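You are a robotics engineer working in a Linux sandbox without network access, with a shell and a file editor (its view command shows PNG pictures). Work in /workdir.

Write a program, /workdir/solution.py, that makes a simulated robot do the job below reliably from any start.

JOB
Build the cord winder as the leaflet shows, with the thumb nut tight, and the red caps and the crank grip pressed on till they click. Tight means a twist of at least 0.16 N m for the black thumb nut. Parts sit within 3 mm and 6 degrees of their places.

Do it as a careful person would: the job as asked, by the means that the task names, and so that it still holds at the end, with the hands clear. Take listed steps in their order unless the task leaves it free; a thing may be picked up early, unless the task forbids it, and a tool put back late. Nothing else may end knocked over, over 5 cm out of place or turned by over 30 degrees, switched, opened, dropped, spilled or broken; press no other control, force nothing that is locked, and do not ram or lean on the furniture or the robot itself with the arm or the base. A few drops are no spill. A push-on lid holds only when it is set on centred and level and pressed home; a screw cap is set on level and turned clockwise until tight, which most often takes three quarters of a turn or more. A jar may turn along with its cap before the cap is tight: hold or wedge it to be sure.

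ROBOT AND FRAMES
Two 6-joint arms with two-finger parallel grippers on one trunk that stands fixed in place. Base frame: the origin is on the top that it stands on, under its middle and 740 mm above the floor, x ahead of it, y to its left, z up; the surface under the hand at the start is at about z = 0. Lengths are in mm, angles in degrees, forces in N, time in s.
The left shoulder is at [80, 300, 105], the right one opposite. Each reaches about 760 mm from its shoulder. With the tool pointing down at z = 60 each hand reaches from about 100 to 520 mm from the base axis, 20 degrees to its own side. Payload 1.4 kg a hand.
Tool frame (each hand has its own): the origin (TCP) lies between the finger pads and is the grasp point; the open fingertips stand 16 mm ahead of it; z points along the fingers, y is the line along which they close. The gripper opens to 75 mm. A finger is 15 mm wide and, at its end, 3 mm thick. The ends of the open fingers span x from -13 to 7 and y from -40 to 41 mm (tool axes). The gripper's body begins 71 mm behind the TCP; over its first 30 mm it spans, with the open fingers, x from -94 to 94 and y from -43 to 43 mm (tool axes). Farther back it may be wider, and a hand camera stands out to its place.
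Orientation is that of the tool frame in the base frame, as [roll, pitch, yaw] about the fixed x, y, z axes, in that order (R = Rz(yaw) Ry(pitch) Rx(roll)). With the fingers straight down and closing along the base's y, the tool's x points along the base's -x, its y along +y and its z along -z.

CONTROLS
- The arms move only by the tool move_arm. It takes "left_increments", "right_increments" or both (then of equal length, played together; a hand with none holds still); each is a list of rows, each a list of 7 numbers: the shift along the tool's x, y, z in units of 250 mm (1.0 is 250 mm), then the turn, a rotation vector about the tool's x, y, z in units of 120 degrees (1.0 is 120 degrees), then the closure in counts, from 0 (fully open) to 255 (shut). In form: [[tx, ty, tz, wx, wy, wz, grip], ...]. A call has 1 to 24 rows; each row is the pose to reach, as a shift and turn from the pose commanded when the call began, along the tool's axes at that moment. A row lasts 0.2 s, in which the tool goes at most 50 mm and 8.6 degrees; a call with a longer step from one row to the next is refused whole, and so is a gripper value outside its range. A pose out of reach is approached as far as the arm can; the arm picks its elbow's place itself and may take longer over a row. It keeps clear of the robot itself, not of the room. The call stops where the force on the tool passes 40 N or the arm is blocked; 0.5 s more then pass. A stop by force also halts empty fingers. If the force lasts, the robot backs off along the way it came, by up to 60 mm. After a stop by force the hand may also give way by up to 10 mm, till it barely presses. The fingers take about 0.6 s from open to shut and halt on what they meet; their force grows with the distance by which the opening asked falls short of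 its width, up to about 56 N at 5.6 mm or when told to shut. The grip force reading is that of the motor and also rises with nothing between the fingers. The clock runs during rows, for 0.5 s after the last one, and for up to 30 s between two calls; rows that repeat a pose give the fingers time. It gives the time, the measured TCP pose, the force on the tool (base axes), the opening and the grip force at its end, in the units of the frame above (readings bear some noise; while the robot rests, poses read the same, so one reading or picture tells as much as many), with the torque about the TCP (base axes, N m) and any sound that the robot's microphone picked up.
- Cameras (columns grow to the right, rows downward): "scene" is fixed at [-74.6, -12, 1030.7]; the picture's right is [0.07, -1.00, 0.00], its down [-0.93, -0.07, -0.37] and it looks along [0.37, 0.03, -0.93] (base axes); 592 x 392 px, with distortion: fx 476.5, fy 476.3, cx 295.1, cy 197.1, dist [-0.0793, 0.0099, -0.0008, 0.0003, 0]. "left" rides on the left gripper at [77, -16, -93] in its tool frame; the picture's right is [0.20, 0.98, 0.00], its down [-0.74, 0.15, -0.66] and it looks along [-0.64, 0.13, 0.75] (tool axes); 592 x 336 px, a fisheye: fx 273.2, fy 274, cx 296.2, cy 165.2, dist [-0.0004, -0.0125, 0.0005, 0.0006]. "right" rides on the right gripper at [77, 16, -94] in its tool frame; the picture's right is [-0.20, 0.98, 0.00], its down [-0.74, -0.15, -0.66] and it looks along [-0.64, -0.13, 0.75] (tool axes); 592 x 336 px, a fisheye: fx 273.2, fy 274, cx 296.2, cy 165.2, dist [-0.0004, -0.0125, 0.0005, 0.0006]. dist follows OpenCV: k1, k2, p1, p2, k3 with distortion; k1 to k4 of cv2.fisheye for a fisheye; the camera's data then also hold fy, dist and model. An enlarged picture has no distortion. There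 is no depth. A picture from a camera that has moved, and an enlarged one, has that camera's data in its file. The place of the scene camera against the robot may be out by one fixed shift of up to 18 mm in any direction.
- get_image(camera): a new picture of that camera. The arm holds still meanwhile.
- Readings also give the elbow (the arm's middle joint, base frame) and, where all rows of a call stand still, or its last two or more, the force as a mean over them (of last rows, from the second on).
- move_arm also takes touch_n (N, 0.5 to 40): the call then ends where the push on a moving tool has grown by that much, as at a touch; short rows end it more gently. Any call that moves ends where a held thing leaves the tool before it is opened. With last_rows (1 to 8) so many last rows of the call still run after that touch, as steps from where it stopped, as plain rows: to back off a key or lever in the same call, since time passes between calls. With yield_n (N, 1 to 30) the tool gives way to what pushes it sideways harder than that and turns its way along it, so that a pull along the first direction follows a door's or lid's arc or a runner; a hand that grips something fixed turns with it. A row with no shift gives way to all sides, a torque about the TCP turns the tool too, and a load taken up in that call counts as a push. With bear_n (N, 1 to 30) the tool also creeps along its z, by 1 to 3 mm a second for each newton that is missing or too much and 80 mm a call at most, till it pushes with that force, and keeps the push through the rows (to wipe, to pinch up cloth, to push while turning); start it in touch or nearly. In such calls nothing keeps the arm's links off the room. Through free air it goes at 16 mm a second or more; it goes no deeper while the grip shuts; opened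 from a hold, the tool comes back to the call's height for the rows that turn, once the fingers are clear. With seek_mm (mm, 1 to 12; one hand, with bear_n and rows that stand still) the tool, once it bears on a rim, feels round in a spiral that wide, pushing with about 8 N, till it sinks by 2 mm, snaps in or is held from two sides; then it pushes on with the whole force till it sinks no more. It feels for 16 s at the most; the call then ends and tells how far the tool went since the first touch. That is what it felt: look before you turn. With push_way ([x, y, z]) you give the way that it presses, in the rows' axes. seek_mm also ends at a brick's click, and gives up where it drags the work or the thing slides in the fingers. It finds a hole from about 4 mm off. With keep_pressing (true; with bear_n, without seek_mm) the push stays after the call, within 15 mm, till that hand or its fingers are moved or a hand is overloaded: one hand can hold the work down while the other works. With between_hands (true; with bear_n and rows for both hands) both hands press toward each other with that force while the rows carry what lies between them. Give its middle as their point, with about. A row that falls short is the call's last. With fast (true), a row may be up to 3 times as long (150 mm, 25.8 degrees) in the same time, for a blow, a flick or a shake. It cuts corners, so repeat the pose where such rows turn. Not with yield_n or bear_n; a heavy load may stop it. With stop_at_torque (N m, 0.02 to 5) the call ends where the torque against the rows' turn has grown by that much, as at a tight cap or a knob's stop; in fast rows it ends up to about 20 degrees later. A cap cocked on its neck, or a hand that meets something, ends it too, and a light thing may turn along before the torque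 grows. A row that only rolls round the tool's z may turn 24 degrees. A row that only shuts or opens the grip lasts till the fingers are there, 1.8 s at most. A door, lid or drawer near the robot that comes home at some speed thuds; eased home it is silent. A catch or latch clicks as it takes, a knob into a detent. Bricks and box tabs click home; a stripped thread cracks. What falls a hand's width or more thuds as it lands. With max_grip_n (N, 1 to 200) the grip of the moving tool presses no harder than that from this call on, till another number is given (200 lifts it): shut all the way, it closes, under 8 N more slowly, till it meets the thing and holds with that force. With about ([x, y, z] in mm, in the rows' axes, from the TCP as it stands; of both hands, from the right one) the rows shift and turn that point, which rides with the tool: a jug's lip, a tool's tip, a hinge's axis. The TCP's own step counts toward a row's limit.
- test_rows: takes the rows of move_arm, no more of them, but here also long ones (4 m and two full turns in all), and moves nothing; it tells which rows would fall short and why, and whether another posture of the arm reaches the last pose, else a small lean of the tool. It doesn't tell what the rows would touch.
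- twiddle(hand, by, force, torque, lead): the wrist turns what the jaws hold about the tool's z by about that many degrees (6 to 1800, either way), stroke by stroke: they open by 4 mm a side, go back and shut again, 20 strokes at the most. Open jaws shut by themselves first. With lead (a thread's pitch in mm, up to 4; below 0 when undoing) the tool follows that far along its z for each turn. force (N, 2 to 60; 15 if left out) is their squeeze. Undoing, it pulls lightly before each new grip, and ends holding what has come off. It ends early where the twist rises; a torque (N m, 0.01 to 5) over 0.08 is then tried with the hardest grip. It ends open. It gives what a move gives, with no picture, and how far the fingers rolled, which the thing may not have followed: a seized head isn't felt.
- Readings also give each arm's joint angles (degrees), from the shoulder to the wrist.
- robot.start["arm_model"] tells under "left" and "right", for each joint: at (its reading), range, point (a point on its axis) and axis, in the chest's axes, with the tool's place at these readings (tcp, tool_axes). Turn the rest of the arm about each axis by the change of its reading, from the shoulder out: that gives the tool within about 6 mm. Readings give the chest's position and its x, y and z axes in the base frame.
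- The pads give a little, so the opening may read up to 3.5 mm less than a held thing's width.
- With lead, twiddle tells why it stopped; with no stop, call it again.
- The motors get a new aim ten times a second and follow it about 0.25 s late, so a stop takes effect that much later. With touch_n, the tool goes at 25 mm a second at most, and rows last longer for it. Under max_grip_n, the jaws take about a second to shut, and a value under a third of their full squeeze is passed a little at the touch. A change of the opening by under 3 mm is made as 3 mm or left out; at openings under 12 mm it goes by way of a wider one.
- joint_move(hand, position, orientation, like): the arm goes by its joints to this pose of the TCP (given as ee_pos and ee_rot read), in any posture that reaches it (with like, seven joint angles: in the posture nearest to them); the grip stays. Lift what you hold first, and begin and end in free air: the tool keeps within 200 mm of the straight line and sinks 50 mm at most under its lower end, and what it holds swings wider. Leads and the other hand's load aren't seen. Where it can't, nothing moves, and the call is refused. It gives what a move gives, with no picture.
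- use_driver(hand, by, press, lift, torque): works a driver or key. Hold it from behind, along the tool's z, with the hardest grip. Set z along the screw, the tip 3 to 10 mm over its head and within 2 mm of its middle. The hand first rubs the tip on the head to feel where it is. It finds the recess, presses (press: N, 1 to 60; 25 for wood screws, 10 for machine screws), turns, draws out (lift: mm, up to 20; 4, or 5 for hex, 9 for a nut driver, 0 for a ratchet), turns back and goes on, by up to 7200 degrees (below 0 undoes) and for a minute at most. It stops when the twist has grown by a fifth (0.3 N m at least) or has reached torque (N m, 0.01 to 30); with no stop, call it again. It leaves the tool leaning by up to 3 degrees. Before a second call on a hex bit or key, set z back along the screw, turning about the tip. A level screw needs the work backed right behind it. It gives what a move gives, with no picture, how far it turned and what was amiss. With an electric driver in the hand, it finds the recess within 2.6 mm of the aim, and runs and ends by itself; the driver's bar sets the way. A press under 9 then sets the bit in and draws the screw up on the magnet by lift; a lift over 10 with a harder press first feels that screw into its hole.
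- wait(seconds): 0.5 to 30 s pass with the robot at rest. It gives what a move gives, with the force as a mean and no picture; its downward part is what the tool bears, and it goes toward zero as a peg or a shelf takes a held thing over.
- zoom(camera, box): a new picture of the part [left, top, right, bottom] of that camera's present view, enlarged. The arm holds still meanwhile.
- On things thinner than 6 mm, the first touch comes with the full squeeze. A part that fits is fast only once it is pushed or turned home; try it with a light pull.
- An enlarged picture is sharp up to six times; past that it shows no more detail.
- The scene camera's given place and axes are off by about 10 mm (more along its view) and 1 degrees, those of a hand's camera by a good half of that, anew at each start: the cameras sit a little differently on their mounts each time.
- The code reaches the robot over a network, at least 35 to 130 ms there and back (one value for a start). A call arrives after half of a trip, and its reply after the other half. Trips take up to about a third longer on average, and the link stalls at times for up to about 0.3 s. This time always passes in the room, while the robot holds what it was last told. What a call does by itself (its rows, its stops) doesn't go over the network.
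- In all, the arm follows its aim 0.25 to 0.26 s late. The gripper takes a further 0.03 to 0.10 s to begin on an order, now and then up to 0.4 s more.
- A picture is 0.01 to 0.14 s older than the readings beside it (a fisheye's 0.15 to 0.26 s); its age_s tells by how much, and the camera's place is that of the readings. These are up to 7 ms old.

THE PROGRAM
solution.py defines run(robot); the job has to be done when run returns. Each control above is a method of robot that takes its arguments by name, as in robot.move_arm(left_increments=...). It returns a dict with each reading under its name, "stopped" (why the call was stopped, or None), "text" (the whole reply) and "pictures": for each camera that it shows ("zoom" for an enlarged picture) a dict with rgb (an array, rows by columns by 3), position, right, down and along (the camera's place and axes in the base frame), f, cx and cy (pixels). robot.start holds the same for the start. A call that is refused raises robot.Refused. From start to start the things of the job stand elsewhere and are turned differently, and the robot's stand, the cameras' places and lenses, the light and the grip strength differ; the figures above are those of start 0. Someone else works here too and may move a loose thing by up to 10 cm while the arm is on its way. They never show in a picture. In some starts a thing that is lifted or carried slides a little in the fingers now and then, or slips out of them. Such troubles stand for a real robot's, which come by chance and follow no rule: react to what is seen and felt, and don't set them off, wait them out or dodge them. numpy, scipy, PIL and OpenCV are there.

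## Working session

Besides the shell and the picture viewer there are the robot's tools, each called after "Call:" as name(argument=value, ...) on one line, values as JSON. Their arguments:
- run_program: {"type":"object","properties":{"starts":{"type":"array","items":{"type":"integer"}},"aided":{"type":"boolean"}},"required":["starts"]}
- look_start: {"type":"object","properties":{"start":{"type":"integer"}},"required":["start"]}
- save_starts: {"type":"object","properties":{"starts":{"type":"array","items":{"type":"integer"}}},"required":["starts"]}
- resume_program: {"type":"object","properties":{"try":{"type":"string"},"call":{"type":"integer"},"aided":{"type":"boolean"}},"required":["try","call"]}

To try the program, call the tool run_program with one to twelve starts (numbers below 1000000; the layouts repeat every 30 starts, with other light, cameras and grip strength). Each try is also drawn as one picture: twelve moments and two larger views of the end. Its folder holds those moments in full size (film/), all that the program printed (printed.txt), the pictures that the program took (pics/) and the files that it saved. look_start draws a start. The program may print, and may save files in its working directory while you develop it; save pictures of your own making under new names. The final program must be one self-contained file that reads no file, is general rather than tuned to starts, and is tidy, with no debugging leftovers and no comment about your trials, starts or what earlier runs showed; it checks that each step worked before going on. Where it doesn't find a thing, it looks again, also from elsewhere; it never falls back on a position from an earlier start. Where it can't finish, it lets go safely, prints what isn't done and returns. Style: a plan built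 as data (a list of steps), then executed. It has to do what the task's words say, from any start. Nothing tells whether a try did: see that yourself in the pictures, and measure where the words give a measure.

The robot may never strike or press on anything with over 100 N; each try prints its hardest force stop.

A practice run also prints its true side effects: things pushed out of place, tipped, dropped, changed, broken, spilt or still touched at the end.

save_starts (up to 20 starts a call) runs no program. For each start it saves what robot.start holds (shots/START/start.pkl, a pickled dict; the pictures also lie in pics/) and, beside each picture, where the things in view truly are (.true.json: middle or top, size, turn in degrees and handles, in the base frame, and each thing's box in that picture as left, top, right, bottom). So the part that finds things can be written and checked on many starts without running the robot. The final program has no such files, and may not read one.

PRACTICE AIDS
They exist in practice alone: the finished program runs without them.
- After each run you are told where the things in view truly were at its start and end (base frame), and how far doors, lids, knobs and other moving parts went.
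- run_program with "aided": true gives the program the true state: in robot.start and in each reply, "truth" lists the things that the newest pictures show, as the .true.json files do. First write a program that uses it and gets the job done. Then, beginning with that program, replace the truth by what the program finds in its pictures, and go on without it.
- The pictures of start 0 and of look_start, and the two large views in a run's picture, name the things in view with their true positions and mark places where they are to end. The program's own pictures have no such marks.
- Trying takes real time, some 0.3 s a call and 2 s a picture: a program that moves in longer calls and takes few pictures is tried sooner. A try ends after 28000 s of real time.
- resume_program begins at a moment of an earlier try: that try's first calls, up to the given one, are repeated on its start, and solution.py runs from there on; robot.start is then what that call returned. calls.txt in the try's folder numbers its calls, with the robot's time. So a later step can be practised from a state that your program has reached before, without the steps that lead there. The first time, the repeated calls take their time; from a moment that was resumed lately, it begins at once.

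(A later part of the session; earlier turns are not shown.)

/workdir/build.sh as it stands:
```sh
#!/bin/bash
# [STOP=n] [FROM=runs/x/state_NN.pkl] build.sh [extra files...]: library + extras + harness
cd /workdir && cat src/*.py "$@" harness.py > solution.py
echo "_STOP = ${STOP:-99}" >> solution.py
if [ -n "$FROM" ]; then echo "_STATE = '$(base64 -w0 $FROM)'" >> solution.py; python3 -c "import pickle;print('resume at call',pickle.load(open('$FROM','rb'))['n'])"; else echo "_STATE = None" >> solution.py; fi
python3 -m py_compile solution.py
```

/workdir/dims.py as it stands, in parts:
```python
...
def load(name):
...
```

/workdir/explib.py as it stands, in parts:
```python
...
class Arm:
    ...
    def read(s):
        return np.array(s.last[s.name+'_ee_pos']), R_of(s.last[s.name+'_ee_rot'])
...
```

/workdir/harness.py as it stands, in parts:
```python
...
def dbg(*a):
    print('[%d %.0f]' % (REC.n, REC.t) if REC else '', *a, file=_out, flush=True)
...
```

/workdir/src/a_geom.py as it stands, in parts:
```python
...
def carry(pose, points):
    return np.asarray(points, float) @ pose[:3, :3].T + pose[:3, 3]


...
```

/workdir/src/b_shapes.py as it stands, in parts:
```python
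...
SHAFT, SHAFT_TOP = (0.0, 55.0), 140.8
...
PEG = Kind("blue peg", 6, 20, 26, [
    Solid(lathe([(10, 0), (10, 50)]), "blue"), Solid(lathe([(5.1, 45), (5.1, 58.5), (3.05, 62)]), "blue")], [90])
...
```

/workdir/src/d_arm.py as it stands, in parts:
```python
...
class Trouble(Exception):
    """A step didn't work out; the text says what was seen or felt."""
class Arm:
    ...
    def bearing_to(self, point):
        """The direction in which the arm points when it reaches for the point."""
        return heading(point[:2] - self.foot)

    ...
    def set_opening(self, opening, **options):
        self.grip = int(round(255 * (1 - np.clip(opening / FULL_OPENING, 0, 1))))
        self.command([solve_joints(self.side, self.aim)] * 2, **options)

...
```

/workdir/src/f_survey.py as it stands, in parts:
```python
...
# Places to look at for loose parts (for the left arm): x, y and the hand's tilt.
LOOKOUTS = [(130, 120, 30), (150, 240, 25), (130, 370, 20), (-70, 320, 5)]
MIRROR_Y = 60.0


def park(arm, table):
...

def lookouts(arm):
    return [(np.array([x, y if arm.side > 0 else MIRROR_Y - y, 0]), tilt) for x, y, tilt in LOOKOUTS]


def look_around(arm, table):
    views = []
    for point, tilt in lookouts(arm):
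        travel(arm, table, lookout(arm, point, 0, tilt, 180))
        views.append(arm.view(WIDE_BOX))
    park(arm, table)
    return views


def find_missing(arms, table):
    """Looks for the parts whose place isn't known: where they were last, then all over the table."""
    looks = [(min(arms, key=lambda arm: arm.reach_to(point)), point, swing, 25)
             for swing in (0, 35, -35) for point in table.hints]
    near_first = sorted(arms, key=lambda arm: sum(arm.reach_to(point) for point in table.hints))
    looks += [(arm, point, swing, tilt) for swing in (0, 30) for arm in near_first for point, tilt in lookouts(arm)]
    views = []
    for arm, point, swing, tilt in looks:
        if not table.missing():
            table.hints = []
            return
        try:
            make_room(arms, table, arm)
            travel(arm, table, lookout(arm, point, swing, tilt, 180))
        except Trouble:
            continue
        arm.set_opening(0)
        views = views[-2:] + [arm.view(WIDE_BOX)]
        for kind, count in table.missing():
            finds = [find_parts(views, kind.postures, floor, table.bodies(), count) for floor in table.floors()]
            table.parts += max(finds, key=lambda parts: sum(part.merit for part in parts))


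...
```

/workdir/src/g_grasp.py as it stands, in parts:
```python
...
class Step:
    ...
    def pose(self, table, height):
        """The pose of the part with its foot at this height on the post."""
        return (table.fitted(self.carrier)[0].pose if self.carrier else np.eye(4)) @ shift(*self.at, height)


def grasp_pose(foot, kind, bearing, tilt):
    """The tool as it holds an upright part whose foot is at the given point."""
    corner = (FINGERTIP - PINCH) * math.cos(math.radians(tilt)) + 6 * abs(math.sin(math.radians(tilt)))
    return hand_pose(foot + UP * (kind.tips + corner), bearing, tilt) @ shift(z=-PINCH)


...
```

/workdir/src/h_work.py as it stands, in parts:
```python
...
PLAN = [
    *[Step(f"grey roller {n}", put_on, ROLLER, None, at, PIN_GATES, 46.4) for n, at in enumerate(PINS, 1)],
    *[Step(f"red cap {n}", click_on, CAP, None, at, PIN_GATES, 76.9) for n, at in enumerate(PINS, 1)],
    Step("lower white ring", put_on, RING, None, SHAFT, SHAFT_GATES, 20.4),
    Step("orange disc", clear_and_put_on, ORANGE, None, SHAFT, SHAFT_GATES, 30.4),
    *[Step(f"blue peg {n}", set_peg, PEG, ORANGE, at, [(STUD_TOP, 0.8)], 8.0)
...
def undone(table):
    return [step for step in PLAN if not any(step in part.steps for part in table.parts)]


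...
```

```bash
cd /workdir && python3 - <<'E'
import re
p='src/f_survey.py'; s=open(p).read()
s=s.replace('''LOOKOUTS = [(130, 120, 30), (150, 240, 25), (130, 370, 20), (-70, 320, 5)]
''','''LOOKOUTS = [(130, 120, 30), (150, 240, 25), (130, 370, 20), (-70, 320, 5)]
# A part that has rolled away may also lie between the plate and the robot.
STRAY_LOOKOUTS = LOOKOUTS + [(-150, 130, 5)]
''')
s=s.replace('''def lookouts(arm):
    return [(np.array([x, y if arm.side > 0 else MIRROR_Y - y, 0]), tilt) for x, y, tilt in LOOKOUTS]''','''def lookouts(arm, places):
    return [(np.array([x, y if arm.side > 0 else MIRROR_Y - y, 0]), tilt) for x, y, tilt in places]''')
s=s.replace('''    for point, tilt in lookouts(arm):
        travel''','''    for point, tilt in lookouts(arm, LOOKOUTS):
        travel''')
s=s.replace('''    looks += [(arm, point, swing, tilt) for swing in (0, 30) for arm in near_first for point, tilt in lookouts(arm)]
''','''    looks += [(arm, point, swing, tilt)
              for swing in (0, 30) for arm in near_first for point, tilt in lookouts(arm, STRAY_LOOKOUTS)]
''')
open(p,'w').write(s)
E
diff old/src_v12/f_survey.py src/f_survey.py
cat > x12.py <<'E'
# practice only: drops pegs between plate and robot, with a misleading hint
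_DROPS = {}; _plain_travel = travel; _plain_empty = empty_hands
def travel(arm, table, goal):
    if not _DROPS:
        rng = np.random.default_rng(int(abs(arm.aim[0, 3] * 10)) + _SEED)
        _DROPS[None] = 0
        for index in (7, 10): _DROPS[index] = (rng.uniform(-185, -130), rng.uniform(-110, 190))
        dbg('DROPS', _DROPS)
    index = PLAN.index(undone(table)[0]) if arm.load and undone(table) else -1
    if index in _DROPS and arm.load.kind is PLAN[index].kind:
        p = np.array([*_DROPS.pop(index), 45.0])
        for k in range(6):
            try:
                _plain_travel(arm, table, grasp_pose(p, PEG, arm.bearing_to(p), -12 + 5 * k)); break
            except Trouble as t: dbg('no', t)
        dbg('SABOTAGE', arm.load.kind.name, carry(arm.tool, arm.load.pose[:3, 3]))
        arm.set_opening(arm.load.kind.width + 10); arm.set_opening(0); arm.robot.wait(seconds=3.0)
        T = arm.robot.get_image(camera='scene').get('truth') or []; T = T['things'] if isinstance(T, dict) else T
        dbg('TRUTH', [(t['name'], np.array(t['centre']) - [333, -60, 0], t['tilt']) for t in T if t['tilt'] > 5 and t['name'] != 'leaflet'])
        arm.load = None; table.hints.append(np.r_[SHAFT, 38.0])
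        raise Trouble('the held thing left the tool (practice)')
    _plain_travel(arm, table, goal)
_SEED = 3
E
STOP=13 ./build.sh x12.py
```

```text
151a152,153
> # A part that has rolled away may also lie between the plate and the robot.
> STRAY_LOOKOUTS = LOOKOUTS + [(-150, 130, 5)]
174,175c176,177
< def lookouts(arm):
<     return [(np.array([x, y if arm.side > 0 else MIRROR_Y - y, 0]), tilt) for x, y, tilt in LOOKOUTS]
---
> def lookouts(arm, places):
>     return [(np.array([x, y if arm.side > 0 else MIRROR_Y - y, 0]), tilt) for x, y, tilt in places]
180c182
<     for point, tilt in lookouts(arm):
---
>     for point, tilt in lookouts(arm, LOOKOUTS):
192c194,195
<     looks += [(arm, point, swing, tilt) for swing in (0, 30) for arm in near_first for point, tilt in lookouts(arm)]
---
>     looks += [(arm, point, swing, tilt)
>               for swing in (0, 30) for arm in near_first for point, tilt in lookouts(arm, STRAY_LOOKOUTS)]
```

Call:
run_program(starts=[373,343,301,302,304,305,306,308], aided=true)

```text
start 373: the program ran to its end; ended at 548 s after 417 calls; force stops 0; side effects: none; picture: runs/065_start373/film.png
truly, at the start (base frame, mm): orange disc middle [308.0, 242.0, 16.0], turned -82.0 degrees; yellow disc middle [273.0, -357.0, 14.0], turned -54.0 degrees; white ring middle [512.0, 24.0, 5.0], turned -112.0 degrees; white ring middle [450.0, 58.0, 5.0], turned -89.0 degrees; blue peg middle [425.0, 291.0, 31.0], turned -113.0 degrees; blue peg middle [375.0, 123.0, 31.0], turned -60.0 degrees; blue peg middle [503.0, 81.0, 31.0], turned -126.0 degrees; blue peg middle [483.0, 256.0, 31.0], turned -79.0 degrees; blue peg middle [423.0, 124.0, 31.0], turned -119.0 degrees; blue peg middle [425.0, 171.0, 31.0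], turned -91.0 degrees; grey roller middle [467.0, -258.0, 15.0], turned -75.0 degrees; grey roller middle [433.0, -350.0, 15.0], turned -87.0 degrees; black thumb nut middle [462.0, -116.0, 9.0], turned -77.0 degrees; green crank grip middle [513.0, -108.0, 20.0], turned -73.0 degrees; red cap middle [479.0, -175.0, 8.0], turned -100.0 degrees; red cap middle [421.0, -237.0, 8.0], turned -95.0 degrees
truly, at the end (base frame, mm): orange disc middle [333.0, -5.0, 46.0], turned -92.0 degrees; yellow disc middle [273.0, -357.0, 14.0], turned -54.0 degrees; white ring middle [512.0, 24.0, 5.0], turned -112.0 degrees; white ring middle [333.0, -5.0, 25.0], turned -103.0 degrees; blue peg middle [331.0, -57.0, 69.0], turned 169.0 degrees; blue peg middle [377.0, -32.0, 69.0], turned -32.0 degrees; blue peg middle [288.0, 22.0, 69.0], turned -131.0 degrees; blue peg middle [334.0, 47.0, 69.0], turned 135.0 degrees; blue peg middle [287.0, -30.0, 69.0], turned -155.0 degrees; blue peg middle [378.0, 20.0, 69.0], turned -144.0 degrees; grey roller middle [312.0, -145.0, 61.0], turned -67.0 degrees; grey roller middle [354.0, -145.0, 61.0], turned -49.0 degrees; black thumb nut middle [462.0, -116.0, 9.0], turned -77.0 degrees; green crank grip middle [513.0, -108.0, 20.0], turned -73.0 degrees; red cap middle [312.0, -145.0, 85.0], turned -83.0 degrees; red cap middle [354.0, -145.0, 85.0], turned -76.0 degrees
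blue peg 2: the held thing left the tool (practice)
blue peg 5: the held thing left the tool (practice)

start 343: the program ran to its end; ended at 649 s after 475 calls; force stops 0; side effects: none; picture: runs/065_start343/film.png
truly, at the start (base frame, mm): orange disc middle [308.0, 242.0, 16.0], turned -82.0 degrees; yellow disc middle [273.0, -357.0, 14.0], turned -54.0 degrees; white ring middle [512.0, 24.0, 5.0], turned -112.0 degrees; white ring middle [450.0, 58.0, 5.0], turned -89.0 degrees; blue peg middle [425.0, 291.0, 31.0], turned -113.0 degrees; blue peg middle [375.0, 123.0, 31.0], turned -60.0 degrees; blue peg middle [503.0, 81.0, 31.0], turned -126.0 degrees; blue peg middle [483.0, 256.0, 31.0], turned -79.0 degrees; blue peg middle [423.0, 124.0, 31.0], turned -119.0 degrees; blue peg middle [425.0, 171.0, 31.0], turned -91.0 degrees; grey roller middle [467.0, -258.0, 15.0], turned -75.0 degrees; grey roller middle [433.0, -350.0, 15.0], turned -87.0 degrees; black thumb nut middle [462.0, -116.0, 9.0], turned -77.0 degrees; green crank grip middle [513.0, -108.0, 20.0], turned -73.0 degrees; red cap middle [479.0, -175.0, 8.0], turned -100.0 degrees; red cap middle [421.0, -237.0, 8.0], turned -95.0 degrees
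truly, at the end (base frame, mm): orange disc middle [332.0, -5.0, 46.0], turned -91.0 degrees; yellow disc middle [273.0, -357.0, 14.0], turned -54.0 degrees; white ring middle [512.0, 24.0, 5.0], turned -112.0 degrees; white ring middle [333.0, -5.0, 25.0], turned -103.0 degrees; blue peg middle [288.0, 21.0, 69.0], turned 115.0 degrees; blue peg middle [377.0, -31.0, 69.0], turned -37.0 degrees; blue peg middle [333.0, 47.0, 69.0], turned 13.0 degrees; blue peg middle [287.0, -30.0, 69.0], turned -119.0 degrees; blue peg middle [378.0, 21.0, 69.0], turned -165.0 degrees; blue peg middle [332.0, -57.0, 69.0], turned -94.0 degrees; grey roller middle [312.0, -145.0, 61.0], turned -68.0 degrees; grey roller middle [354.0, -145.0, 61.0], turned -49.0 degrees; black thumb nut middle [462.0, -116.0, 9.0], turned -77.0 degrees; green crank grip middle [513.0, -108.0, 20.0], turned -73.0 degrees; red cap middle [312.0, -145.0, 85.0], turned -84.0 degrees; red cap middle [354.0, -145.0, 85.0], turned -76.0 degrees
blue peg 2: the held thing left the tool (practice)
blue peg 5: the held thing left the tool (practice)
blue peg 5: the blue peg had to be moved to get a good hold of it
blue peg 6: the blue peg had to be moved to get a good hold of it

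start 301: the program ran to its end; ended at 685 s after 468 calls; force stops 0; side effects: wind peg0 is still touched; picture: runs/065_start301/film.png
truly, at the start (base frame, mm): orange disc middle [265.0, 194.0, 16.0], turned -121.0 degrees; yellow disc middle [295.0, -356.0, 14.0], turned -118.0 degrees; white ring middle [453.0, 38.0, 5.0], turned -93.0 degrees; white ring middle [487.0, -32.0, 5.0], turned -94.0 degrees; blue peg middle [434.0, 299.0, 31.0], turned -120.0 degrees; blue peg middle [445.0, 181.0, 31.0], turned -87.0 degrees; blue peg middle [451.0, 97.0, 31.0], turned -126.0 degrees; blue peg middle [408.0, 223.0, 31.0], turned -111.0 degrees; blue peg middle [402.0, 137.0, 31.0], turned -61.0 degrees; blue peg middle [498.0, 124.0, 31.0], turned -111.0 degrees; grey roller middle [466.0, -229.0, 15.0], turned -112.0 degrees; grey roller middle [466.0, -291.0, 15.0], turned -100.0 degrees; black thumb nut middle [452.0, -87.0, 9.0], turned -75.0 degrees; green crank grip middle [426.0, -172.0, 20.0], turned -86.0 degrees; red cap middle [466.0, -176.0, 8.0], turned -117.0 degrees; red cap middle [525.0, -324.0, 8.0], turned -124.0 degrees
truly, at the end (base frame, mm): orange disc middle [332.0, -5.0, 46.0], turned -151.0 degrees; yellow disc middle [295.0, -356.0, 14.0], turned -118.0 degrees; white ring middle [333.0, -5.0, 25.0], turned -86.0 degrees; white ring middle [487.0, -32.0, 5.0], turned -94.0 degrees; blue peg middle [205.0, -89.0, 30.0], turned 13.0 degrees; blue peg middle [378.0, 20.0, 69.0], turned -141.0 degrees; blue peg middle [287.0, -30.0, 69.0], turned -153.0 degrees; blue peg middle [377.0, -31.0, 69.0], turned -104.0 degrees; blue peg middle [332.0, -57.0, 69.0], turned -58.0 degrees; blue peg middle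 [62.0, -134.0, 10.0], turned 28.0 degrees; grey roller middle [312.0, -145.0, 61.0], turned -111.0 degrees; grey roller middle [354.0, -145.0, 61.0], turned -75.0 degrees; black thumb nut middle [452.0, -87.0, 9.0], turned -75.0 degrees; green crank grip middle [426.0, -172.0, 20.0], turned -86.0 degrees; red cap middle [354.0, -145.0, 85.0], turned -107.0 degrees; red cap middle [312.0, -145.0, 85.0], turned -90.0 degrees
blue peg 2: the held thing left the tool (practice)
blue peg 5: the held thing left the tool (practice)
blue peg 5: the blue peg isn't where it was
blue peg 5: there is no free place for the blue peg
blue peg 5: there is no free place for the blue peg
blue peg 5: there is no free place for the blue peg
blue peg 5: there is no free place for the blue peg
blue peg 5: there is no free place for the blue peg
blue peg 5: there is no free place for the blue peg
blue peg 5: there is no free place for the blue peg
blue peg 5: there is no free place for the blue peg
The left hand can't stand clear: there is no free place for the blue peg
Not done: blue peg 5, blue peg 6, all pegs upright, yellow disc, upper white ring, thumb nut on the shaft, thumb nut tight, green crank grip, crank to the front

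start 302: the program ran to its end; ended at 592 s after 444 calls; force stops 0; side effects: none; picture: runs/065_start302/film.png
truly, at the start (base frame, mm): orange disc middle [251.0, 225.0, 16.0], turned -124.0 degrees; yellow disc middle [229.0, -284.0, 14.0], turned -117.0 degrees; white ring middle [498.0, 31.0, 5.0], turned -93.0 degrees; white ring middle [443.0, 12.0, 5.0], turned -56.0 degrees; blue peg middle [388.0, 246.0, 31.0], turned -112.0 degrees; blue peg middle [402.0, 109.0, 31.0], turned -86.0 degrees; blue peg middle [518.0, 84.0, 31.0], turned -78.0 degrees; blue peg middle [455.0, 307.0, 31.0], turned -102.0 degrees; blue peg middle [466.0, 238.0, 31.0], turned -52.0 degrees; blue peg middle [404.0, 160.0, 31.0], turned -93.0 degrees; grey roller middle [382.0, -270.0, 15.0], turned -54.0 degrees; grey roller middle [400.0, -378.0, 15.0], turned -78.0 degrees; black thumb nut middle [438.0, -112.0, 9.0], turned -90.0 degrees; green crank grip middle [522.0, -39.0, 20.0], turned -66.0 degrees; red cap middle [579.0, -236.0, 8.0], turned -103.0 degrees; red cap middle [457.0, -293.0, 8.0], turned -78.0 degrees
truly, at the end (base frame, mm): orange disc middle [332.0, -5.0, 46.0], turned -149.0 degrees; yellow disc middle [229.0, -284.0, 14.0], turned -117.0 degrees; white ring middle [498.0, 31.0, 5.0], turned -93.0 degrees; white ring middle [334.0, -5.0, 25.0], turned -67.0 degrees; blue peg middle [378.0, -30.0, 69.0], turned -108.0 degrees; blue peg middle [333.0, -57.0, 69.0], turned -78.0 degrees; blue peg middle [287.0, 20.0, 69.0], turned 83.0 degrees; blue peg middle [377.0, 21.0, 69.0], turned -173.0 degrees; blue peg middle [288.0, -31.0, 69.0], turned -97.0 degrees; blue peg middle [332.0, 47.0, 69.0], turned -158.0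 degrees; grey roller middle [354.0, -145.0, 61.0], turned -31.0 degrees; grey roller middle [312.0, -145.0, 61.0], turned -51.0 degrees; black thumb nut middle [438.0, -112.0, 9.0], turned -90.0 degrees; green crank grip middle [522.0, -39.0, 20.0], turned -66.0 degrees; red cap middle [312.0, -145.0, 85.0], turned -98.0 degrees; red cap middle [354.0, -145.0, 85.0], turned -50.0 degrees
blue peg 2: the held thing left the tool (practice)
blue peg 5: the held thing left the tool (practice)
blue peg 5: the blue peg had to be moved to get a good hold of it
blue peg 6: the blue peg had to be moved to get a good hold of it

start 304: the program ran to its end; ended at 589 s after 429 calls; force stops 0; side effects: none; picture: runs/065_start304/film.png
truly, at the start (base frame, mm): orange disc middle [197.0, 175.0, 16.0], turned -97.0 degrees; yellow disc middle [294.0, -293.0, 14.0], turned -108.0 degrees; white ring middle [449.0, 38.0, 5.0], turned -81.0 degrees; white ring middle [488.0, -32.0, 5.0], turned -126.0 degrees; blue peg middle [365.0, 146.0, 31.0], turned -65.0 degrees; blue peg middle [418.0, 227.0, 31.0], turned -90.0 degrees; blue peg middle [404.0, 117.0, 31.0], turned -87.0 degrees; blue peg middle [520.0, 272.0, 31.0], turned -85.0 degrees; blue peg middle [511.0, 232.0, 31.0], turned -124.0 degrees; blue peg middle [473.0, 156.0, 31.0], turned -58.0 degrees; grey roller middle [523.0, -128.0, 15.0], turned -54.0 degrees; grey roller middle [464.0, -265.0, 15.0], turned -77.0 degrees; black thumb nut middle [461.0, -102.0, 9.0], turned -66.0 degrees; green crank grip middle [466.0, -184.0, 20.0], turned -95.0 degrees; red cap middle [550.0, -269.0, 8.0], turned -96.0 degrees; red cap middle [555.0, -231.0, 8.0], turned -104.0 degrees
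truly, at the end (base frame, mm): orange disc middle [332.0, -5.0, 46.0], turned -151.0 degrees; yellow disc middle [294.0, -293.0, 14.0], turned -108.0 degrees; white ring middle [333.0, -5.0, 25.0], turned -103.0 degrees; white ring middle [488.0, -32.0, 5.0], turned -126.0 degrees; blue peg middle [377.0, -31.0, 69.0], turned -44.0 degrees; blue peg middle [333.0, 47.0, 69.0], turned 26.0 degrees; blue peg middle [332.0, -57.0, 69.0], turned -80.0 degrees; blue peg middle [288.0, 21.0, 69.0], turned 46.0 degrees; blue peg middle [287.0, -31.0, 69.0], turned -170.0 degrees; blue peg middle [378.0, 20.0, 69.0], turned -110.0 degrees; grey roller middle [312.0, -145.0, 61.0], turned -63.0 degrees; grey roller middle [354.0, -145.0, 61.0], turned -53.0 degrees; black thumb nut middle [461.0, -102.0, 9.0], turned -66.0 degrees; green crank grip middle [466.0, -184.0, 20.0], turned -95.0 degrees; red cap middle [354.0, -145.0, 85.0], turned -71.0 degrees; red cap middle [312.0, -145.0, 85.0], turned -80.0 degrees
blue peg 2: the held thing left the tool (practice)
blue peg 5: the held thing left the tool (practice)
blue peg 5: the blue peg had to be moved to get a good hold of it
blue peg 6: the blue peg had to be moved to get a good hold of it

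start 305: the program ran to its end; ended at 662 s after 507 calls; force stops 0; side effects: none; picture: runs/065_start305/film.png
truly, at the start (base frame, mm): orange disc middle [197.0, 149.0, 16.0], turned -118.0 degrees; yellow disc middle [225.0, -338.0, 14.0], turned -115.0 degrees; white ring middle [441.0, 75.0, 5.0], turned -109.0 degrees; white ring middle [461.0, 21.0, 5.0], turned -77.0 degrees; blue peg middle [548.0, 200.0, 31.0], turned -104.0 degrees; blue peg middle [398.0, 163.0, 31.0], turned -69.0 degrees; blue peg middle [514.0, 26.0, 31.0], turned -83.0 degrees; blue peg middle [432.0, 270.0, 31.0], turned -63.0 degrees; blue peg middle [461.0, 163.0, 31.0], turned -78.0 degrees; blue peg middle [400.0, 212.0, 31.0], turned -118.0 degrees; grey roller middle [461.0, -226.0, 15.0], turned -90.0 degrees; grey roller middle [375.0, -350.0, 15.0], turned -103.0 degrees; black thumb nut middle [474.0, -84.0, 9.0], turned -111.0 degrees; green crank grip middle [395.0, -260.0, 20.0], turned -103.0 degrees; red cap middle [540.0, -247.0, 8.0], turned -120.0 degrees; red cap middle [425.0, -392.0, 8.0], turned -53.0 degrees
truly, at the end (base frame, mm): orange disc middle [333.0, -5.0, 46.0], turned -91.0 degrees; yellow disc middle [225.0, -338.0, 14.0], turned -115.0 degrees; white ring middle [441.0, 75.0, 5.0], turned -109.0 degrees; white ring middle [333.0, -5.0, 25.0], turned -88.0 degrees; blue peg middle [287.0, -30.0, 69.0], turned -148.0 degrees; blue peg middle [288.0, 22.0, 69.0], turned 17.0 degrees; blue peg middle [333.0, 47.0, 69.0], turned 78.0 degrees; blue peg middle [332.0, -56.0, 69.0], turned -81.0 degrees; blue peg middle [378.0, 21.0, 69.0], turned -131.0 degrees; blue peg middle [377.0, -31.0, 69.0], turned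 -109.0 degrees; grey roller middle [312.0, -145.0, 61.0], turned -80.0 degrees; grey roller middle [354.0, -145.0, 61.0], turned -66.0 degrees; black thumb nut middle [474.0, -84.0, 9.0], turned -111.0 degrees; green crank grip middle [395.0, -260.0, 20.0], turned -103.0 degrees; red cap middle [312.0, -145.0, 85.0], turned -97.0 degrees; red cap middle [354.0, -145.0, 85.0], turned -15.0 degrees
blue peg 2: the held thing left the tool (practice)
blue peg 5: the white ring isn't where it was
blue peg 5: the held thing left the tool (practice)
blue peg 5: the blue peg had to be moved to get a good hold of it
blue peg 6: the blue peg had to be moved to get a good hold of it
blue peg 6: the blue peg had to be moved to get a good hold of it
blue peg 6: the blue peg doesn't rest as it seemed to
blue peg 6: the blue peg had to be moved to get a good hold of it
blue peg 6: the blue peg had to be moved to get a good hold of it

start 306: the program ran to its end; ended at 632 s after 493 calls; force stops 0; side effects: none; picture: runs/065_start306/film.png
truly, at the start (base frame, mm): orange disc middle [276.0, 236.0, 16.0], turned -72.0 degrees; yellow disc middle [312.0, -354.0, 14.0], turned -82.0 degrees; white ring middle [475.0, 44.0, 5.0], turned -81.0 degrees; white ring middle [492.0, -15.0, 5.0], turned -76.0 degrees; blue peg middle [436.0, 245.0, 31.0], turned -95.0 degrees; blue peg middle [412.0, 202.0, 31.0], turned -74.0 degrees; blue peg middle [374.0, 106.0, 31.0], turned -116.0 degrees; blue peg middle [402.0, 330.0, 31.0], turned -100.0 degrees; blue peg middle [469.0, 127.0, 31.0], turned -84.0 degrees; blue peg middle [514.0, 92.0, 31.0], turned -69.0 degrees; grey roller middle [443.0, -234.0, 15.0], turned -109.0 degrees; grey roller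 middle [573.0, -203.0, 15.0], turned -66.0 degrees; black thumb nut middle [466.0, -84.0, 9.0], turned -121.0 degrees; green crank grip middle [454.0, -176.0, 20.0], turned -117.0 degrees; red cap middle [443.0, -325.0, 8.0], turned -76.0 degrees; red cap middle [511.0, -226.0, 8.0], turned -68.0 degrees
truly, at the end (base frame, mm): orange disc middle [332.0, -5.0, 46.0], turned -89.0 degrees; yellow disc middle [312.0, -354.0, 14.0], turned -82.0 degrees; white ring middle [333.0, -5.0, 25.0], turned -109.0 degrees; white ring middle [492.0, -15.0, 5.0], turned -76.0 degrees; blue peg middle [377.0, 22.0, 69.0], turned -158.0 degrees; blue peg middle [333.0, -57.0, 69.0], turned -80.0 degrees; blue peg middle [331.0, 47.0, 69.0], turned 28.0 degrees; blue peg middle [378.0, -30.0, 69.0], turned -111.0 degrees; blue peg middle [288.0, -32.0, 69.0], turned -114.0 degrees; blue peg middle [287.0, 20.0, 69.0], turned 39.0 degrees; grey roller middle [354.0, -145.0, 61.0], turned -90.0 degrees; grey roller middle [312.0, -145.0, 61.0], turned -83.0 degrees; black thumb nut middle [466.0, -84.0, 9.0], turned -121.0 degrees; green crank grip middle [454.0, -176.0, 20.0], turned -117.0 degrees; red cap middle [354.0, -145.0, 85.0], turned -43.0 degrees; red cap middle [312.0, -145.0, 85.0], turned -44.0 degrees
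orange disc: the left arm was stopped: stopped in row 5 (left hand): the held thing left the tool; the commanded pose is now the measured one
orange disc: the left arm was stopped: stopped in row 5 (left hand): the held thing left the tool; the commanded pose is now the measured one
blue peg 2: the held thing left the tool (practice)
blue peg 5: the held thing left the tool (practice)
blue peg 5: the blue peg had to be moved to get a good hold of it
blue peg 6: the blue peg had to be moved to get a good hold of it

start 308: the program ran to its end; ended at 630 s after 451 calls; force stops 0; side effects: none; picture: runs/065_start308/film.png
truly, at the start (base frame, mm): orange disc middle [223.0, 208.0, 16.0], turned -108.0 degrees; yellow disc middle [239.0, -339.0, 14.0], turned -114.0 degrees; white ring middle [487.0, 38.0, 5.0], turned -104.0 degrees; white ring middle [432.0, 6.0, 5.0], turned -89.0 degrees; blue peg middle [362.0, 251.0, 31.0], turned -119.0 degrees; blue peg middle [431.0, 195.0, 31.0], turned -100.0 degrees; blue peg middle [450.0, 97.0, 31.0], turned -59.0 degrees; blue peg middle [434.0, 154.0, 31.0], turned -111.0 degrees; blue peg middle [490.0, 206.0, 31.0], turned -116.0 degrees; blue peg middle [517.0, 85.0, 31.0], turned -98.0 degrees; grey roller middle [464.0, -233.0, 15.0], turned -115.0 degrees; grey roller middle [388.0, -335.0, 15.0], turned -88.0 degrees; black thumb nut middle [459.0, -85.0, 9.0], turned -113.0 degrees; green crank grip middle [496.0, -177.0, 20.0], turned -64.0 degrees; red cap middle [471.0, -305.0, 8.0], turned -83.0 degrees; red cap middle [520.0, -324.0, 8.0], turned -99.0 degrees
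truly, at the end (base frame, mm): orange disc middle [333.0, -5.0, 46.0], turned -148.0 degrees; yellow disc middle [239.0, -339.0, 14.0], turned -114.0 degrees; white ring middle [487.0, 38.0, 5.0], turned -104.0 degrees; white ring middle [333.0, -5.0, 25.0], turned -108.0 degrees; blue peg middle [378.0, -29.0, 69.0], turned -113.0 degrees; blue peg middle [287.0, 20.0, 69.0], turned -53.0 degrees; blue peg middle [377.0, 23.0, 69.0], turned -103.0 degrees; blue peg middle [334.0, -57.0, 69.0], turned -108.0 degrees; blue peg middle [288.0, -32.0, 69.0], turned -158.0 degrees; blue peg middle [331.0, 47.0, 69.0], turned 29.0 degrees; grey roller middle [312.0, -145.0, 61.0], turned -113.0 degrees; grey roller middle [354.0, -145.0, 61.0], turned -53.0 degrees; black thumb nut middle [459.0, -85.0, 9.0], turned -113.0 degrees; green crank grip middle [496.0, -177.0, 20.0], turned -64.0 degrees; red cap middle [354.0, -145.0, 85.0], turned -55.0 degrees; red cap middle [312.0, -145.0, 85.0], turned -68.0 degrees
blue peg 2: the held thing left the tool (practice)
blue peg 5: the held thing left the tool (practice)
blue peg 5: the blue peg had to be moved to get a good hold of it
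blue peg 6: the blue peg had to be moved to get a good hold of it
```

```bash
cd /workdir && grep -n -A60 'SABOTAGE' runs/065_start301/out.txt | tail -75 | cut -c1-220; for s in 373 343 302 304 305 306 308; do echo == $s; grep -E 'SABOTAGE|TRUTH|ASIDE|put down|TROUBLE' runs/065_start$s/out.txt | cut -c1-200; done
```

```text
226-[281 364] held q 0.86 change [-0.   -0.01  0.04] [ 0.01 -0.    0.02] at [14.57  0.16 39.54] lean 0.3 w 19.1
227-[281 364] fixture q 0.80 n 362 [ 0.05 -0.42 -0.13] [ 0.1  -0.28 -0.03]
228-[281 364]    reel q 0.82 [-0.02  0.36 -0.01] [-0.13  0.19  0.95] rough -1
229-[281 364] miss [-0.24 -0.16] gap 4.1
230-[282 367] PLUNGE blue peg 2 23.5 [-0.03  0.48 -8.57] F [-1.6, 2.4, -0.9] 
231-[286 372] fixture q 0.69 n 408 [ 0.85 -0.59 -2.47] [ 0.41  0.94 -0.29]
232-[286 372]    reel q 0.63 [-0.05 -0.22  0.05] [0.76 0.45 0.57] rough -1
233-[286 372] SEATED blue peg 1 q 0.55 -0.5
234-[286 372] SEATED blue peg 2 q 0.85 -0.3
235-[286 372] state 8 saved at call 286
236-[286 372] STEP blue peg 3 left [112.   242.73] tilt 20 bearings -16 -70 rating -0.4
237-[289 376] sight blue peg [-0.6  -3.25  1.66] merit 0.80 q 0.90
238-[289 376] sight blue peg [-4.36 -1.98  1.79] merit 0.77 q 0.86
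239-[289 376] sight blue peg [ 1.35 -1.64  1.28] merit 0.69 q 0.87
240-[291 378] sight blue peg [-2.2  -0.13  3.54] merit 0.64 q 0.66
241-[294 382] closed 19.1 [ 1.25  0.06 -0.05]
242-[296 383] held q 0.95 change [-1.49  0.47  1.27] [ 0.05  0.16 -0.1 ] at [10.99  0.07 42.53] lean 1.0 w 19.1
243-[298 387] held q 0.81 change [ 0.   -0.05  0.03] [-0.01 -0.   -0.04] at [10.99  0.02 42.57] lean 0.4 w 19.1
244-[298 387] fixture q 0.78 n 390 [-1.79 -0.5   0.75] [-0.03  0.18 -0.05]
245-[298 387]    reel q 0.78 [-0.44  0.1   0.21] [ 0.23 -0.15  0.17] rough 0
246-[300 390] held q 0.84 change [-0.03  0.02 -0.08] [-0.01  0.   -0.03] at [10.96  0.04 42.49] lean 0.2 w 19.1
247-[300 390] fixture q 0.76 n 414 [ 0.25 -0.61 -0.22] [-0.26  0.16  0.03]
248-[300 390]    reel q 0.81 [-0.39 -0.04  0.08] [ 0.23 -0.2  -0.14] rough 0
249-[300 390] miss [-2.26 -1.37] gap 4.7
250-[302 392] held q 0.79 change [-0.02  0.   -0.04] [-0.01 -0.   -0.04] at [10.94  0.04 42.45] lean 0.3 w 19.1
251-[302 392] fixture q 0.76 n 404 [ 0.51  0.49 -0.18] [-0.21  0.21  0.09]
252-[302 392]    reel q 0.80 [-0.37 -0.03  0.07] [ 0.18 -0.19  0.02] rough 0
253-[302 392] miss [-0.21 -0.01] gap 5.0
254-[303 395] PLUNGE blue peg 3 23.5 [  0.23   0.16 -10.34] F [-1.5, 1.5, 1.0] 
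255-[307 399] fixture q 0.75 n 393 [-1.48  0.4  -0.46] [ 0.14 -0.11 -0.01]
256-[307 399]    reel q 0.84 [-0.22 -0.12  0.08] [0.03 0.31 0.21] rough 0
257-[307 399] SEATED blue peg 1 q 0.52 -0.3
258-[307 399] SEATED blue peg 2 q 0.85 +0.2
259-[307 399] SEATED blue peg 3 q 0.81 -0.0
260-[307 399] state 9 saved at call 307
261-[307 399] STEP blue peg 4 left [121.8  156.89] tilt 20 bearings -26 -54 rating 0.0
262-[310 403] sight blue peg [-3.75 -0.74  2.36] merit 0.71 q 0.85
263-[312 405] sight blue peg [-1.9  -0.77  3.16] merit 0.62 q 0.78
264-[314 408] closed 18.7 [-0.02 -0.08  0.67]
265-[316 410] held q 0.95 change [-0.74  0.03  0.45] [ 0.07  0.09 -0.03] at [10.8   0.03 42.83] lean 0.7 w 18.7
266-[318 416] held q 0.83 change [-0.03 -0.04 -0.03] [ 0.   -0.    0.03] at [10.76 -0.01 42.8 ] lean 0.4 w 18.7
267-[318 416] fixture q 0.77 n 461 [-1.26  0.17  0.87] [-0.07  0.19  0.16]
268-[318 416]    reel q 0.85 [-0.21  0.09  0.39] [-0.03  0.11 -0.02] rough 0
--
295:[339 449] SABOTAGE blue peg [-169.23 -103.82   40.92]
296-[343 455] TRUTH [('blue peg', array([-128.,  -30.,   10.]), 90), ('blue peg', array([-271.,  -74.,   10.]), 90)]
297-[343 455] TROUBLE the held thing left the tool (practice) 
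298-[343 455] state 10 saved at call 343
299-[351 469] blue peg 0.25 [-132.   -9.    0.] [-131.58  -23.96] 0.55 lying 103
300-[366 469] ASIDE blue peg left [-172.03  -37.67] tilt 27 rating -12.2
301-[370 482] sight blue peg False merit 0.00 q 0.42
302-[370 482] rival 0 [-147.87  -29.45   -1.76] -0 0.00
303-[370 482] TROUBLE the blue peg isn't where it was 
304-[370 482] state 10 saved at call 370
305-[450 570] ASIDE blue peg left [-131.58  -23.96] tilt 20 rating -12.1
306-[453 575] sight blue peg [ 0.45 -2.41  0.69] merit 0.77 q 0.89
307-[455 576] sight blue peg [-0.18  1.1   1.67] merit 0.58 q 0.92
308-[458 580] closed 19.1 [-0.01  0.61 -0.23]
309-[460 582] held q 0.90 change [-0.26 -0.51  0.06] [-0.02  0.11  1.14] at [-35.75   0.28  24.02] lean 89.4 w 19.1
310-[460 582] TROUBLE there is no free place for the blue peg 
311-[460 582] state 10 saved at call 460
312-[461 595] TROUBLE there is no free place for the blue peg 
313-[461 595] state 10 saved at call 461
314-[462 608] TROUBLE there is no free place for the blue peg 
315-[462 608] state 10 saved at call 462
316-[463 621] TROUBLE there is no free place for the blue peg 
317-[463 621] state 10 saved at call 463
318-[464 634] TROUBLE there is no free place for the blue peg 
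319-[464 634] state 10 saved at call 464
320-[465 647] TROUBLE there is no free place for the blue peg 
321-[465 647] state 10 saved at call 465
322-[466 659] TROUBLE there is no free place for the blue peg 
323-[466 659] state 10 saved at call 466
324-[467 672] TROUBLE there is no free place for the blue peg 
325-[468 685] real time 660.8463759422302
== 373
[248 314] SABOTAGE blue peg [-175.79  -67.46   40.09]
[252 320] TRUTH []
[252 320] TROUBLE the held thing left the tool (practice) 
[351 454] SABOTAGE blue peg [-151.37  -28.93   44.45]
[355 460] TRUTH []
[355 460] TROUBLE the held thing left the tool (practice) 
== 343
[237 312] SABOTAGE blue peg [-149.57  -95.63   38.11]
[241 318] TRUTH [('blue peg', array([-160.,  -50.,   10.]), 90)]
[241 318] TROUBLE the held thing left the tool (practice) 
[357 486] SABOTAGE blue peg [-177.36   55.89   48.95]
[361 493] TRUTH [('blue peg', array([-160.,  -50.,   10.]), 90), ('blue peg', array([-163.,    8.,   10.]), 90)]
[361 493] TROUBLE the held thing left the tool (practice) 
[378 505] ASIDE blue peg right [-162.24    2.2 ] tilt 45 rating -0.2
[391 530] put down blue peg 0 [  65.13 -204.82    4.48] lean 0.6 bearing -74 tilt 38
[393 533] TROUBLE the blue peg had to be moved to get a good hold of it 
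[427 568] ASIDE blue peg left [-162.55  -45.74] tilt 45 rating -0.0
[442 603] put down blue peg 0 [ 66.31 348.66   4.5 ] lean 0.5 bearing -82 tilt 38
[444 606] TROUBLE the blue peg had to be moved to get a good hold of it 
== 302
[237 300] SABOTAGE blue peg [-141.45   27.86   42.33]
[241 306] TRUTH [('blue peg', array([-121.,  -25.,   10.]), 90)]
[241 306] TROUBLE the held thing left the tool (practice) 
[339 452] SABOTAGE blue peg [-160.02  128.15   51.71]
[343 458] TRUTH [('blue peg', array([-135.,   78.,   10.]), 90), ('blue peg', array([-121.,  -25.,   10.]), 90)]
[343 458] TROUBLE the held thing left the tool (practice) 
[361 465] ASIDE blue peg right [-118.89  -30.54] tilt 45 rating -8.3
[374 490] put down blue peg 0 [  65.15 -249.66    4.84] lean 0.4 bearing 80 tilt 38
[376 493] TROUBLE the blue peg had to be moved to get a good hold of it 
[402 525] ASIDE blue peg right [-133.    73.4] tilt 45 rating -9.7
[415 550] put down blue peg 0 [  65.97 -247.63    4.06] lean 0.8 bearing -80 tilt 38
[417 553] TROUBLE the blue peg had to be moved to get a good hold of it 
== 304
[243 302] SABOTAGE blue peg [-177.3    41.18   48.27]
[247 308] TRUTH [('blue peg', array([-165.,    0.,   10.]), 90)]
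[247 308] TROUBLE the held thing left the tool (practice) 
[330 438] SABOTAGE blue peg [-137.2    31.46   46.79]
[334 444] TRUTH [('blue peg', array([-165.,    0.,   10.]), 90), ('blue peg', array([-127.,    5.,   10.]), 90)]
[334 444] TROUBLE the held thing left the tool (practice) 
[342 455] ASIDE blue peg right [-164.66   -6.27] tilt 45 rating -1.5
[355 479] put down blue peg 0 [  95.85 -297.      3.37] lean 0.3 bearing -99 tilt 38
[357 482] TROUBLE the blue peg had to be moved to get a good hold of it 
[389 523] ASIDE blue peg right [-126.42   -0.13] tilt 45 rating -1.4
[402 547] put down blue peg 0 [  95.55 -294.76    3.65] lean 0.5 bearing -99 tilt 38
[404 550] TROUBLE the blue peg had to be moved to get a good hold of it 
== 305
[250 308] SABOTAGE blue peg [-186.83  100.26   50.08]
[254 314] TRUTH [('blue peg', array([-172.,   59.,   10.]), 90)]
[254 314] TROUBLE the held thing left the tool (practice) 
[325 414] TROUBLE the white ring isn't where it was 
[339 434] SABOTAGE blue peg [-175.46  193.25   50.17]
[343 440] TRUTH [('blue peg', array([-172.,   59.,   10.]), 90), ('blue peg', array([-144.,  138.,   10.]), 90)]
[343 440] TROUBLE the held thing left the tool (practice) 
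[365 450] ASIDE blue peg right [-142.12  131.71] tilt 45 rating -7.1
[379 484] put down blue peg 0 [  35.89 -310.26    4.66] lean 0.7 bearing -102 tilt 39
[381 487] TROUBLE the blue peg had to be moved to get a good hold of it 
[415 522] ASIDE blue peg left [-178.22   75.84] tilt 20 rating -12.0
[430 548] put down blue peg 1 [ 47.77 290.87   8.48] lean 0.1 bearing -13 tilt 20
[432 551] TROUBLE the blue peg had to be moved to get a good hold of it 
[433 551] ASIDE blue peg left [ 47.77 290.87] tilt 45 rating -0.2
[445 569] put down blue peg 0 [ 50.1  291.55  10.84] lean 1.1 bearing -93 tilt 40
[447 572] TROUBLE the blue peg had to be moved to get a good hold of it 
[450 576] TROUBLE the blue peg doesn't rest as it seemed to 
[450 576] ASIDE blue peg left [ 46.9  320.35] tilt 14 rating -14.6
[464 598] put down blue peg 1 [ 50.16 288.75   2.03] lean 0.1 bearing 87 tilt 15
[466 601] TROUBLE the blue peg had to be moved to get a good hold of it 
[466 601] ASIDE blue peg left [ 50.16 288.75] tilt 45 rating -3.2
[481 626] put down blue peg 0 [ 48.98 289.36   4.82] lean 0.1 bearing -93 tilt 38
[483 629] TROUBLE the blue peg had to be moved to get a good hold of it 
== 306
[188 222] ASIDE blue peg left [ 43.78 164.9 ] tilt 20 rating 0.0
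[200 237] put down blue peg 0 [ 35.16 198.31   0.43] lean 0.1 bearing -29 tilt 20
[213 252] TROUBLE the left arm was stopped: stopped in row 5 (left hand): the held thing left the tool; the commanded pose is now the measured one 
[226 263] TROUBLE the left arm was stopped: stopped in row 5 (left hand): the held thing left the tool; the commanded pose is now the measured one 
[290 347] SABOTAGE blue peg [-187.44  100.66   49.31]
[294 353] TRUTH [('blue peg', array([-171.,   50.,   10.]), 90)]
[294 353] TROUBLE the held thing left the tool (practice) 
[380 477] SABOTAGE blue peg [-172.25  189.95   49.05]
[384 483] TRUTH [('blue peg', array([-171.,   50.,   10.]), 90), ('blue peg', array([-148.,  155.,   10.]), 90)]
[384 483] TROUBLE the held thing left the tool (practice) 
[395 491] ASIDE blue peg right [-170.25   44.4 ] tilt 45 rating -0.1
[410 516] put down blue peg 0 [  92.58 -204.84    3.62] lean 0.7 bearing -84 tilt 38
[412 519] TROUBLE the blue peg had to be moved to get a good hold of it 
[442 553] ASIDE blue peg right [-146.03  150.76] tilt 45 rating -4.0
[456 581] put down blue peg 0 [  91.33 -206.6     3.17] lean 1.3 bearing -84 tilt 39
[458 584] TROUBLE the blue peg had to be moved to get a good hold of it 
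== 308
[232 312] SABOTAGE blue peg [-163.51  -98.54   39.88]
[236 318] TRUTH [('blue peg', array([-172.,  -50.,   10.]), 90)]
[236 318] TROUBLE the held thing left the tool (practice) 
[337 470] SABOTAGE blue peg [-164.47   47.68   47.45]
[341 476] TRUTH [('blue peg', array([-172.,  -50.,   10.]), 90), ('blue peg', array([-149.,    9.,   10.]), 90)]
[341 476] TROUBLE the held thing left the tool (practice) 
[357 489] ASIDE blue peg right [-148.49    3.6 ] tilt 45 rating -1.2
[370 514] put down blue peg 0 [  50.14 -204.89    3.66] lean 0.6 bearing -83 tilt 38
[372 518] TROUBLE the blue peg had to be moved to get a good hold of it 
[403 552] ASIDE blue peg left [-173.77  -45.35] tilt 45 rating -0.0
[418 585] put down blue peg 0 [ 19.52 215.16   3.75] lean 0.4 bearing 63 tilt 38
[420 588] TROUBLE the blue peg had to be moved to get a good hold of it 
```

View /workdir/runs/065_start301/film.png

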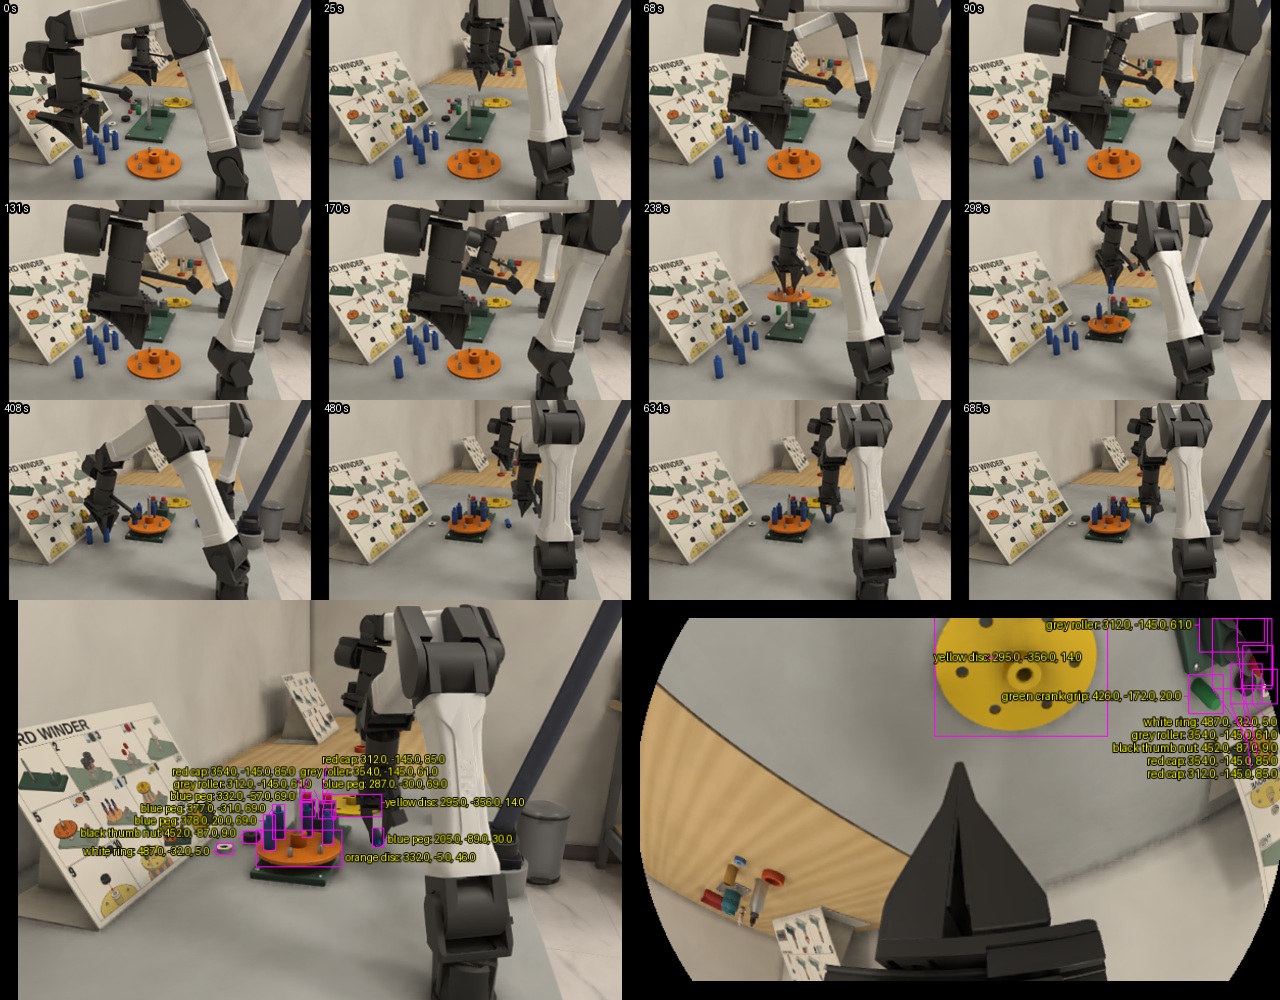

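```bash
cd /workdir && cat dev.py | head -70
```

```text
import glob,pickle,json,sys,time,os
for _f in sorted(glob.glob('/workdir/src/*.py')): exec(compile(open(_f).read(),_f,'exec'))
from PIL import Image
_ALL = KINDS + [p for k in KINDS for p in k.postures[1:]]
np.set_printoptions(precision=2,suppress=True,linewidth=200)
def draw(v,o=None,m=None,size=None):
    im=np.clip(v.image,0,255).astype(np.uint8).copy()
    if o is not None:
        for k,u in enumerate(o.pixels): cv2.circle(im,tuple(np.round(u*16).astype(int)),14,(255,0,255) if m is None or m[k] else (0,255,255),-1,cv2.LINE_AA,4)
    im=im[::-1,::-1].copy()
    return im if size is None else cv2.resize(im,(size,size),interpolation=cv2.INTER_AREA)
def drawfit(F,shots,size=None):
    out=[];k=0
    for (v,_,_),o in zip(shots,F.outlines): out.append(draw(v,o,F.matched[k:k+len(o.pixels)],size)); k+=len(o.pixels)
    return out
def sheet(ims,cols=4,path='/workdir/tmp/a.png'):
    ims=list(ims)
    while len(ims)%cols: ims.append(ims[0]*0)
    Image.fromarray(np.vstack([np.hstack(ims[k:k+cols]) for k in range(0,len(ims),cols)])).save(path)
class Fake:
    def __init__(s,start): s.start=pickle.load(open(f'/workdir/shots/{start}/start.pkl','rb')); s.queue=[]
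    def move_arm(s,**k): return s.queue[0]['read']
    def zoom(s,**k): return {'pictures':{'zoom':s.queue.pop(0)['pic']}}
def records(run):
    out=[]
    with open(glob.glob(f'/workdir/runs/{run}*/rec.pkl')[0],'rb') as f:
        while True:
            try: out.append(pickle.load(f))
            except EOFError: return out
def decode(r):
    r=dict(r)
    if r.get('pictures'): r['pictures']={k:{**p,'rgb':cv2.imdecode(np.frombuffer(p['rgb'],np.uint8),1) if isinstance(p['rgb'],bytes) else p['rgb']} for k,p in r['pictures'].items()}
    return r
class End(BaseException): pass
class Replay:
    class Refused(Exception): pass
    def __init__(s,run,stop=None): s.rec=records(run); s.start=s.rec[0][2]; s.n=0; s.t=0; s.stop=stop or len(s.rec)-1; s.truth=None
    def __getattr__(s,name):
        def call(**kw):
            if s.n>=s.stop: raise End()
            s.n+=1; nm,k,r=s.rec[s.n]
            if nm!=name: print('replay diverges at',s.n,nm,name); raise End()
            s.t=r.get('t',s.t); return decode(r)
        return call
def dbg(*a): print(*a)
def loadviews(s,D=[]):
    if not D: D.append(pickle.load(open('/workdir/tmp/views.pkl','rb')))
    return [View(pic,cam,fingers(tool,0)+[Body(PALM,tool)],grey) for n,q,pic,cam,tool,grey in D[0][s]['views']]
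def _step(move, centre):
    s = step_of(move, centre); return '%s %s' % (s[:3], np.degrees(s[3:]))
class Dummy:
    def test_rows(s,**k): return {'text':''}
def load_state(path):
    S=pickle.load(open(path,'rb')); arms=[]; table=Table(); robot=Dummy()
    for name,d in zip(SIDES,S['arms']):
        robot.start={**d['reply'],'pictures':{name:{**d['lens'],'rgb':np.full(d['lens']['rgb'],128,np.uint8)}}}
        a=Arm(robot,name); a.__dict__.update({k:v for k,v in d.items() if k!='lens'}); a.set_mount(a.mount); a.set_calibration(a.calibration); arms.append(a)
    table.plate=Body(PLATE,np.eye(4)); table.leaflet=Body(LEAFLET,S['leaflet']) if S['leaflet'] is not None else None
    for k,pose,fitted in S['parts']:
        p=Part(_ALL[k],pose); p.steps=[PLAN[t] for t in fitted] if isinstance(fitted,list) else [PLAN[0]]*fitted; table.parts.append(p)
    return arms,table
def view_at(R,n,arm):
    k=n-1
    while R[k][0]!='move_arm': k-=1
    arm.reply=R[k][2]; tool=arm.tool
    return View(decode(R[n][2])['pictures']['zoom'],tool@arm.mount,fingers(tool,arm.opening)+[Body(PALM,tool)],arm.grey)

def lean(pose):
    """The angle between the pose's z axis and the vertical."""
    return math.degrees(math.acos(np.clip(pose[2, 2], -1, 1)))
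```

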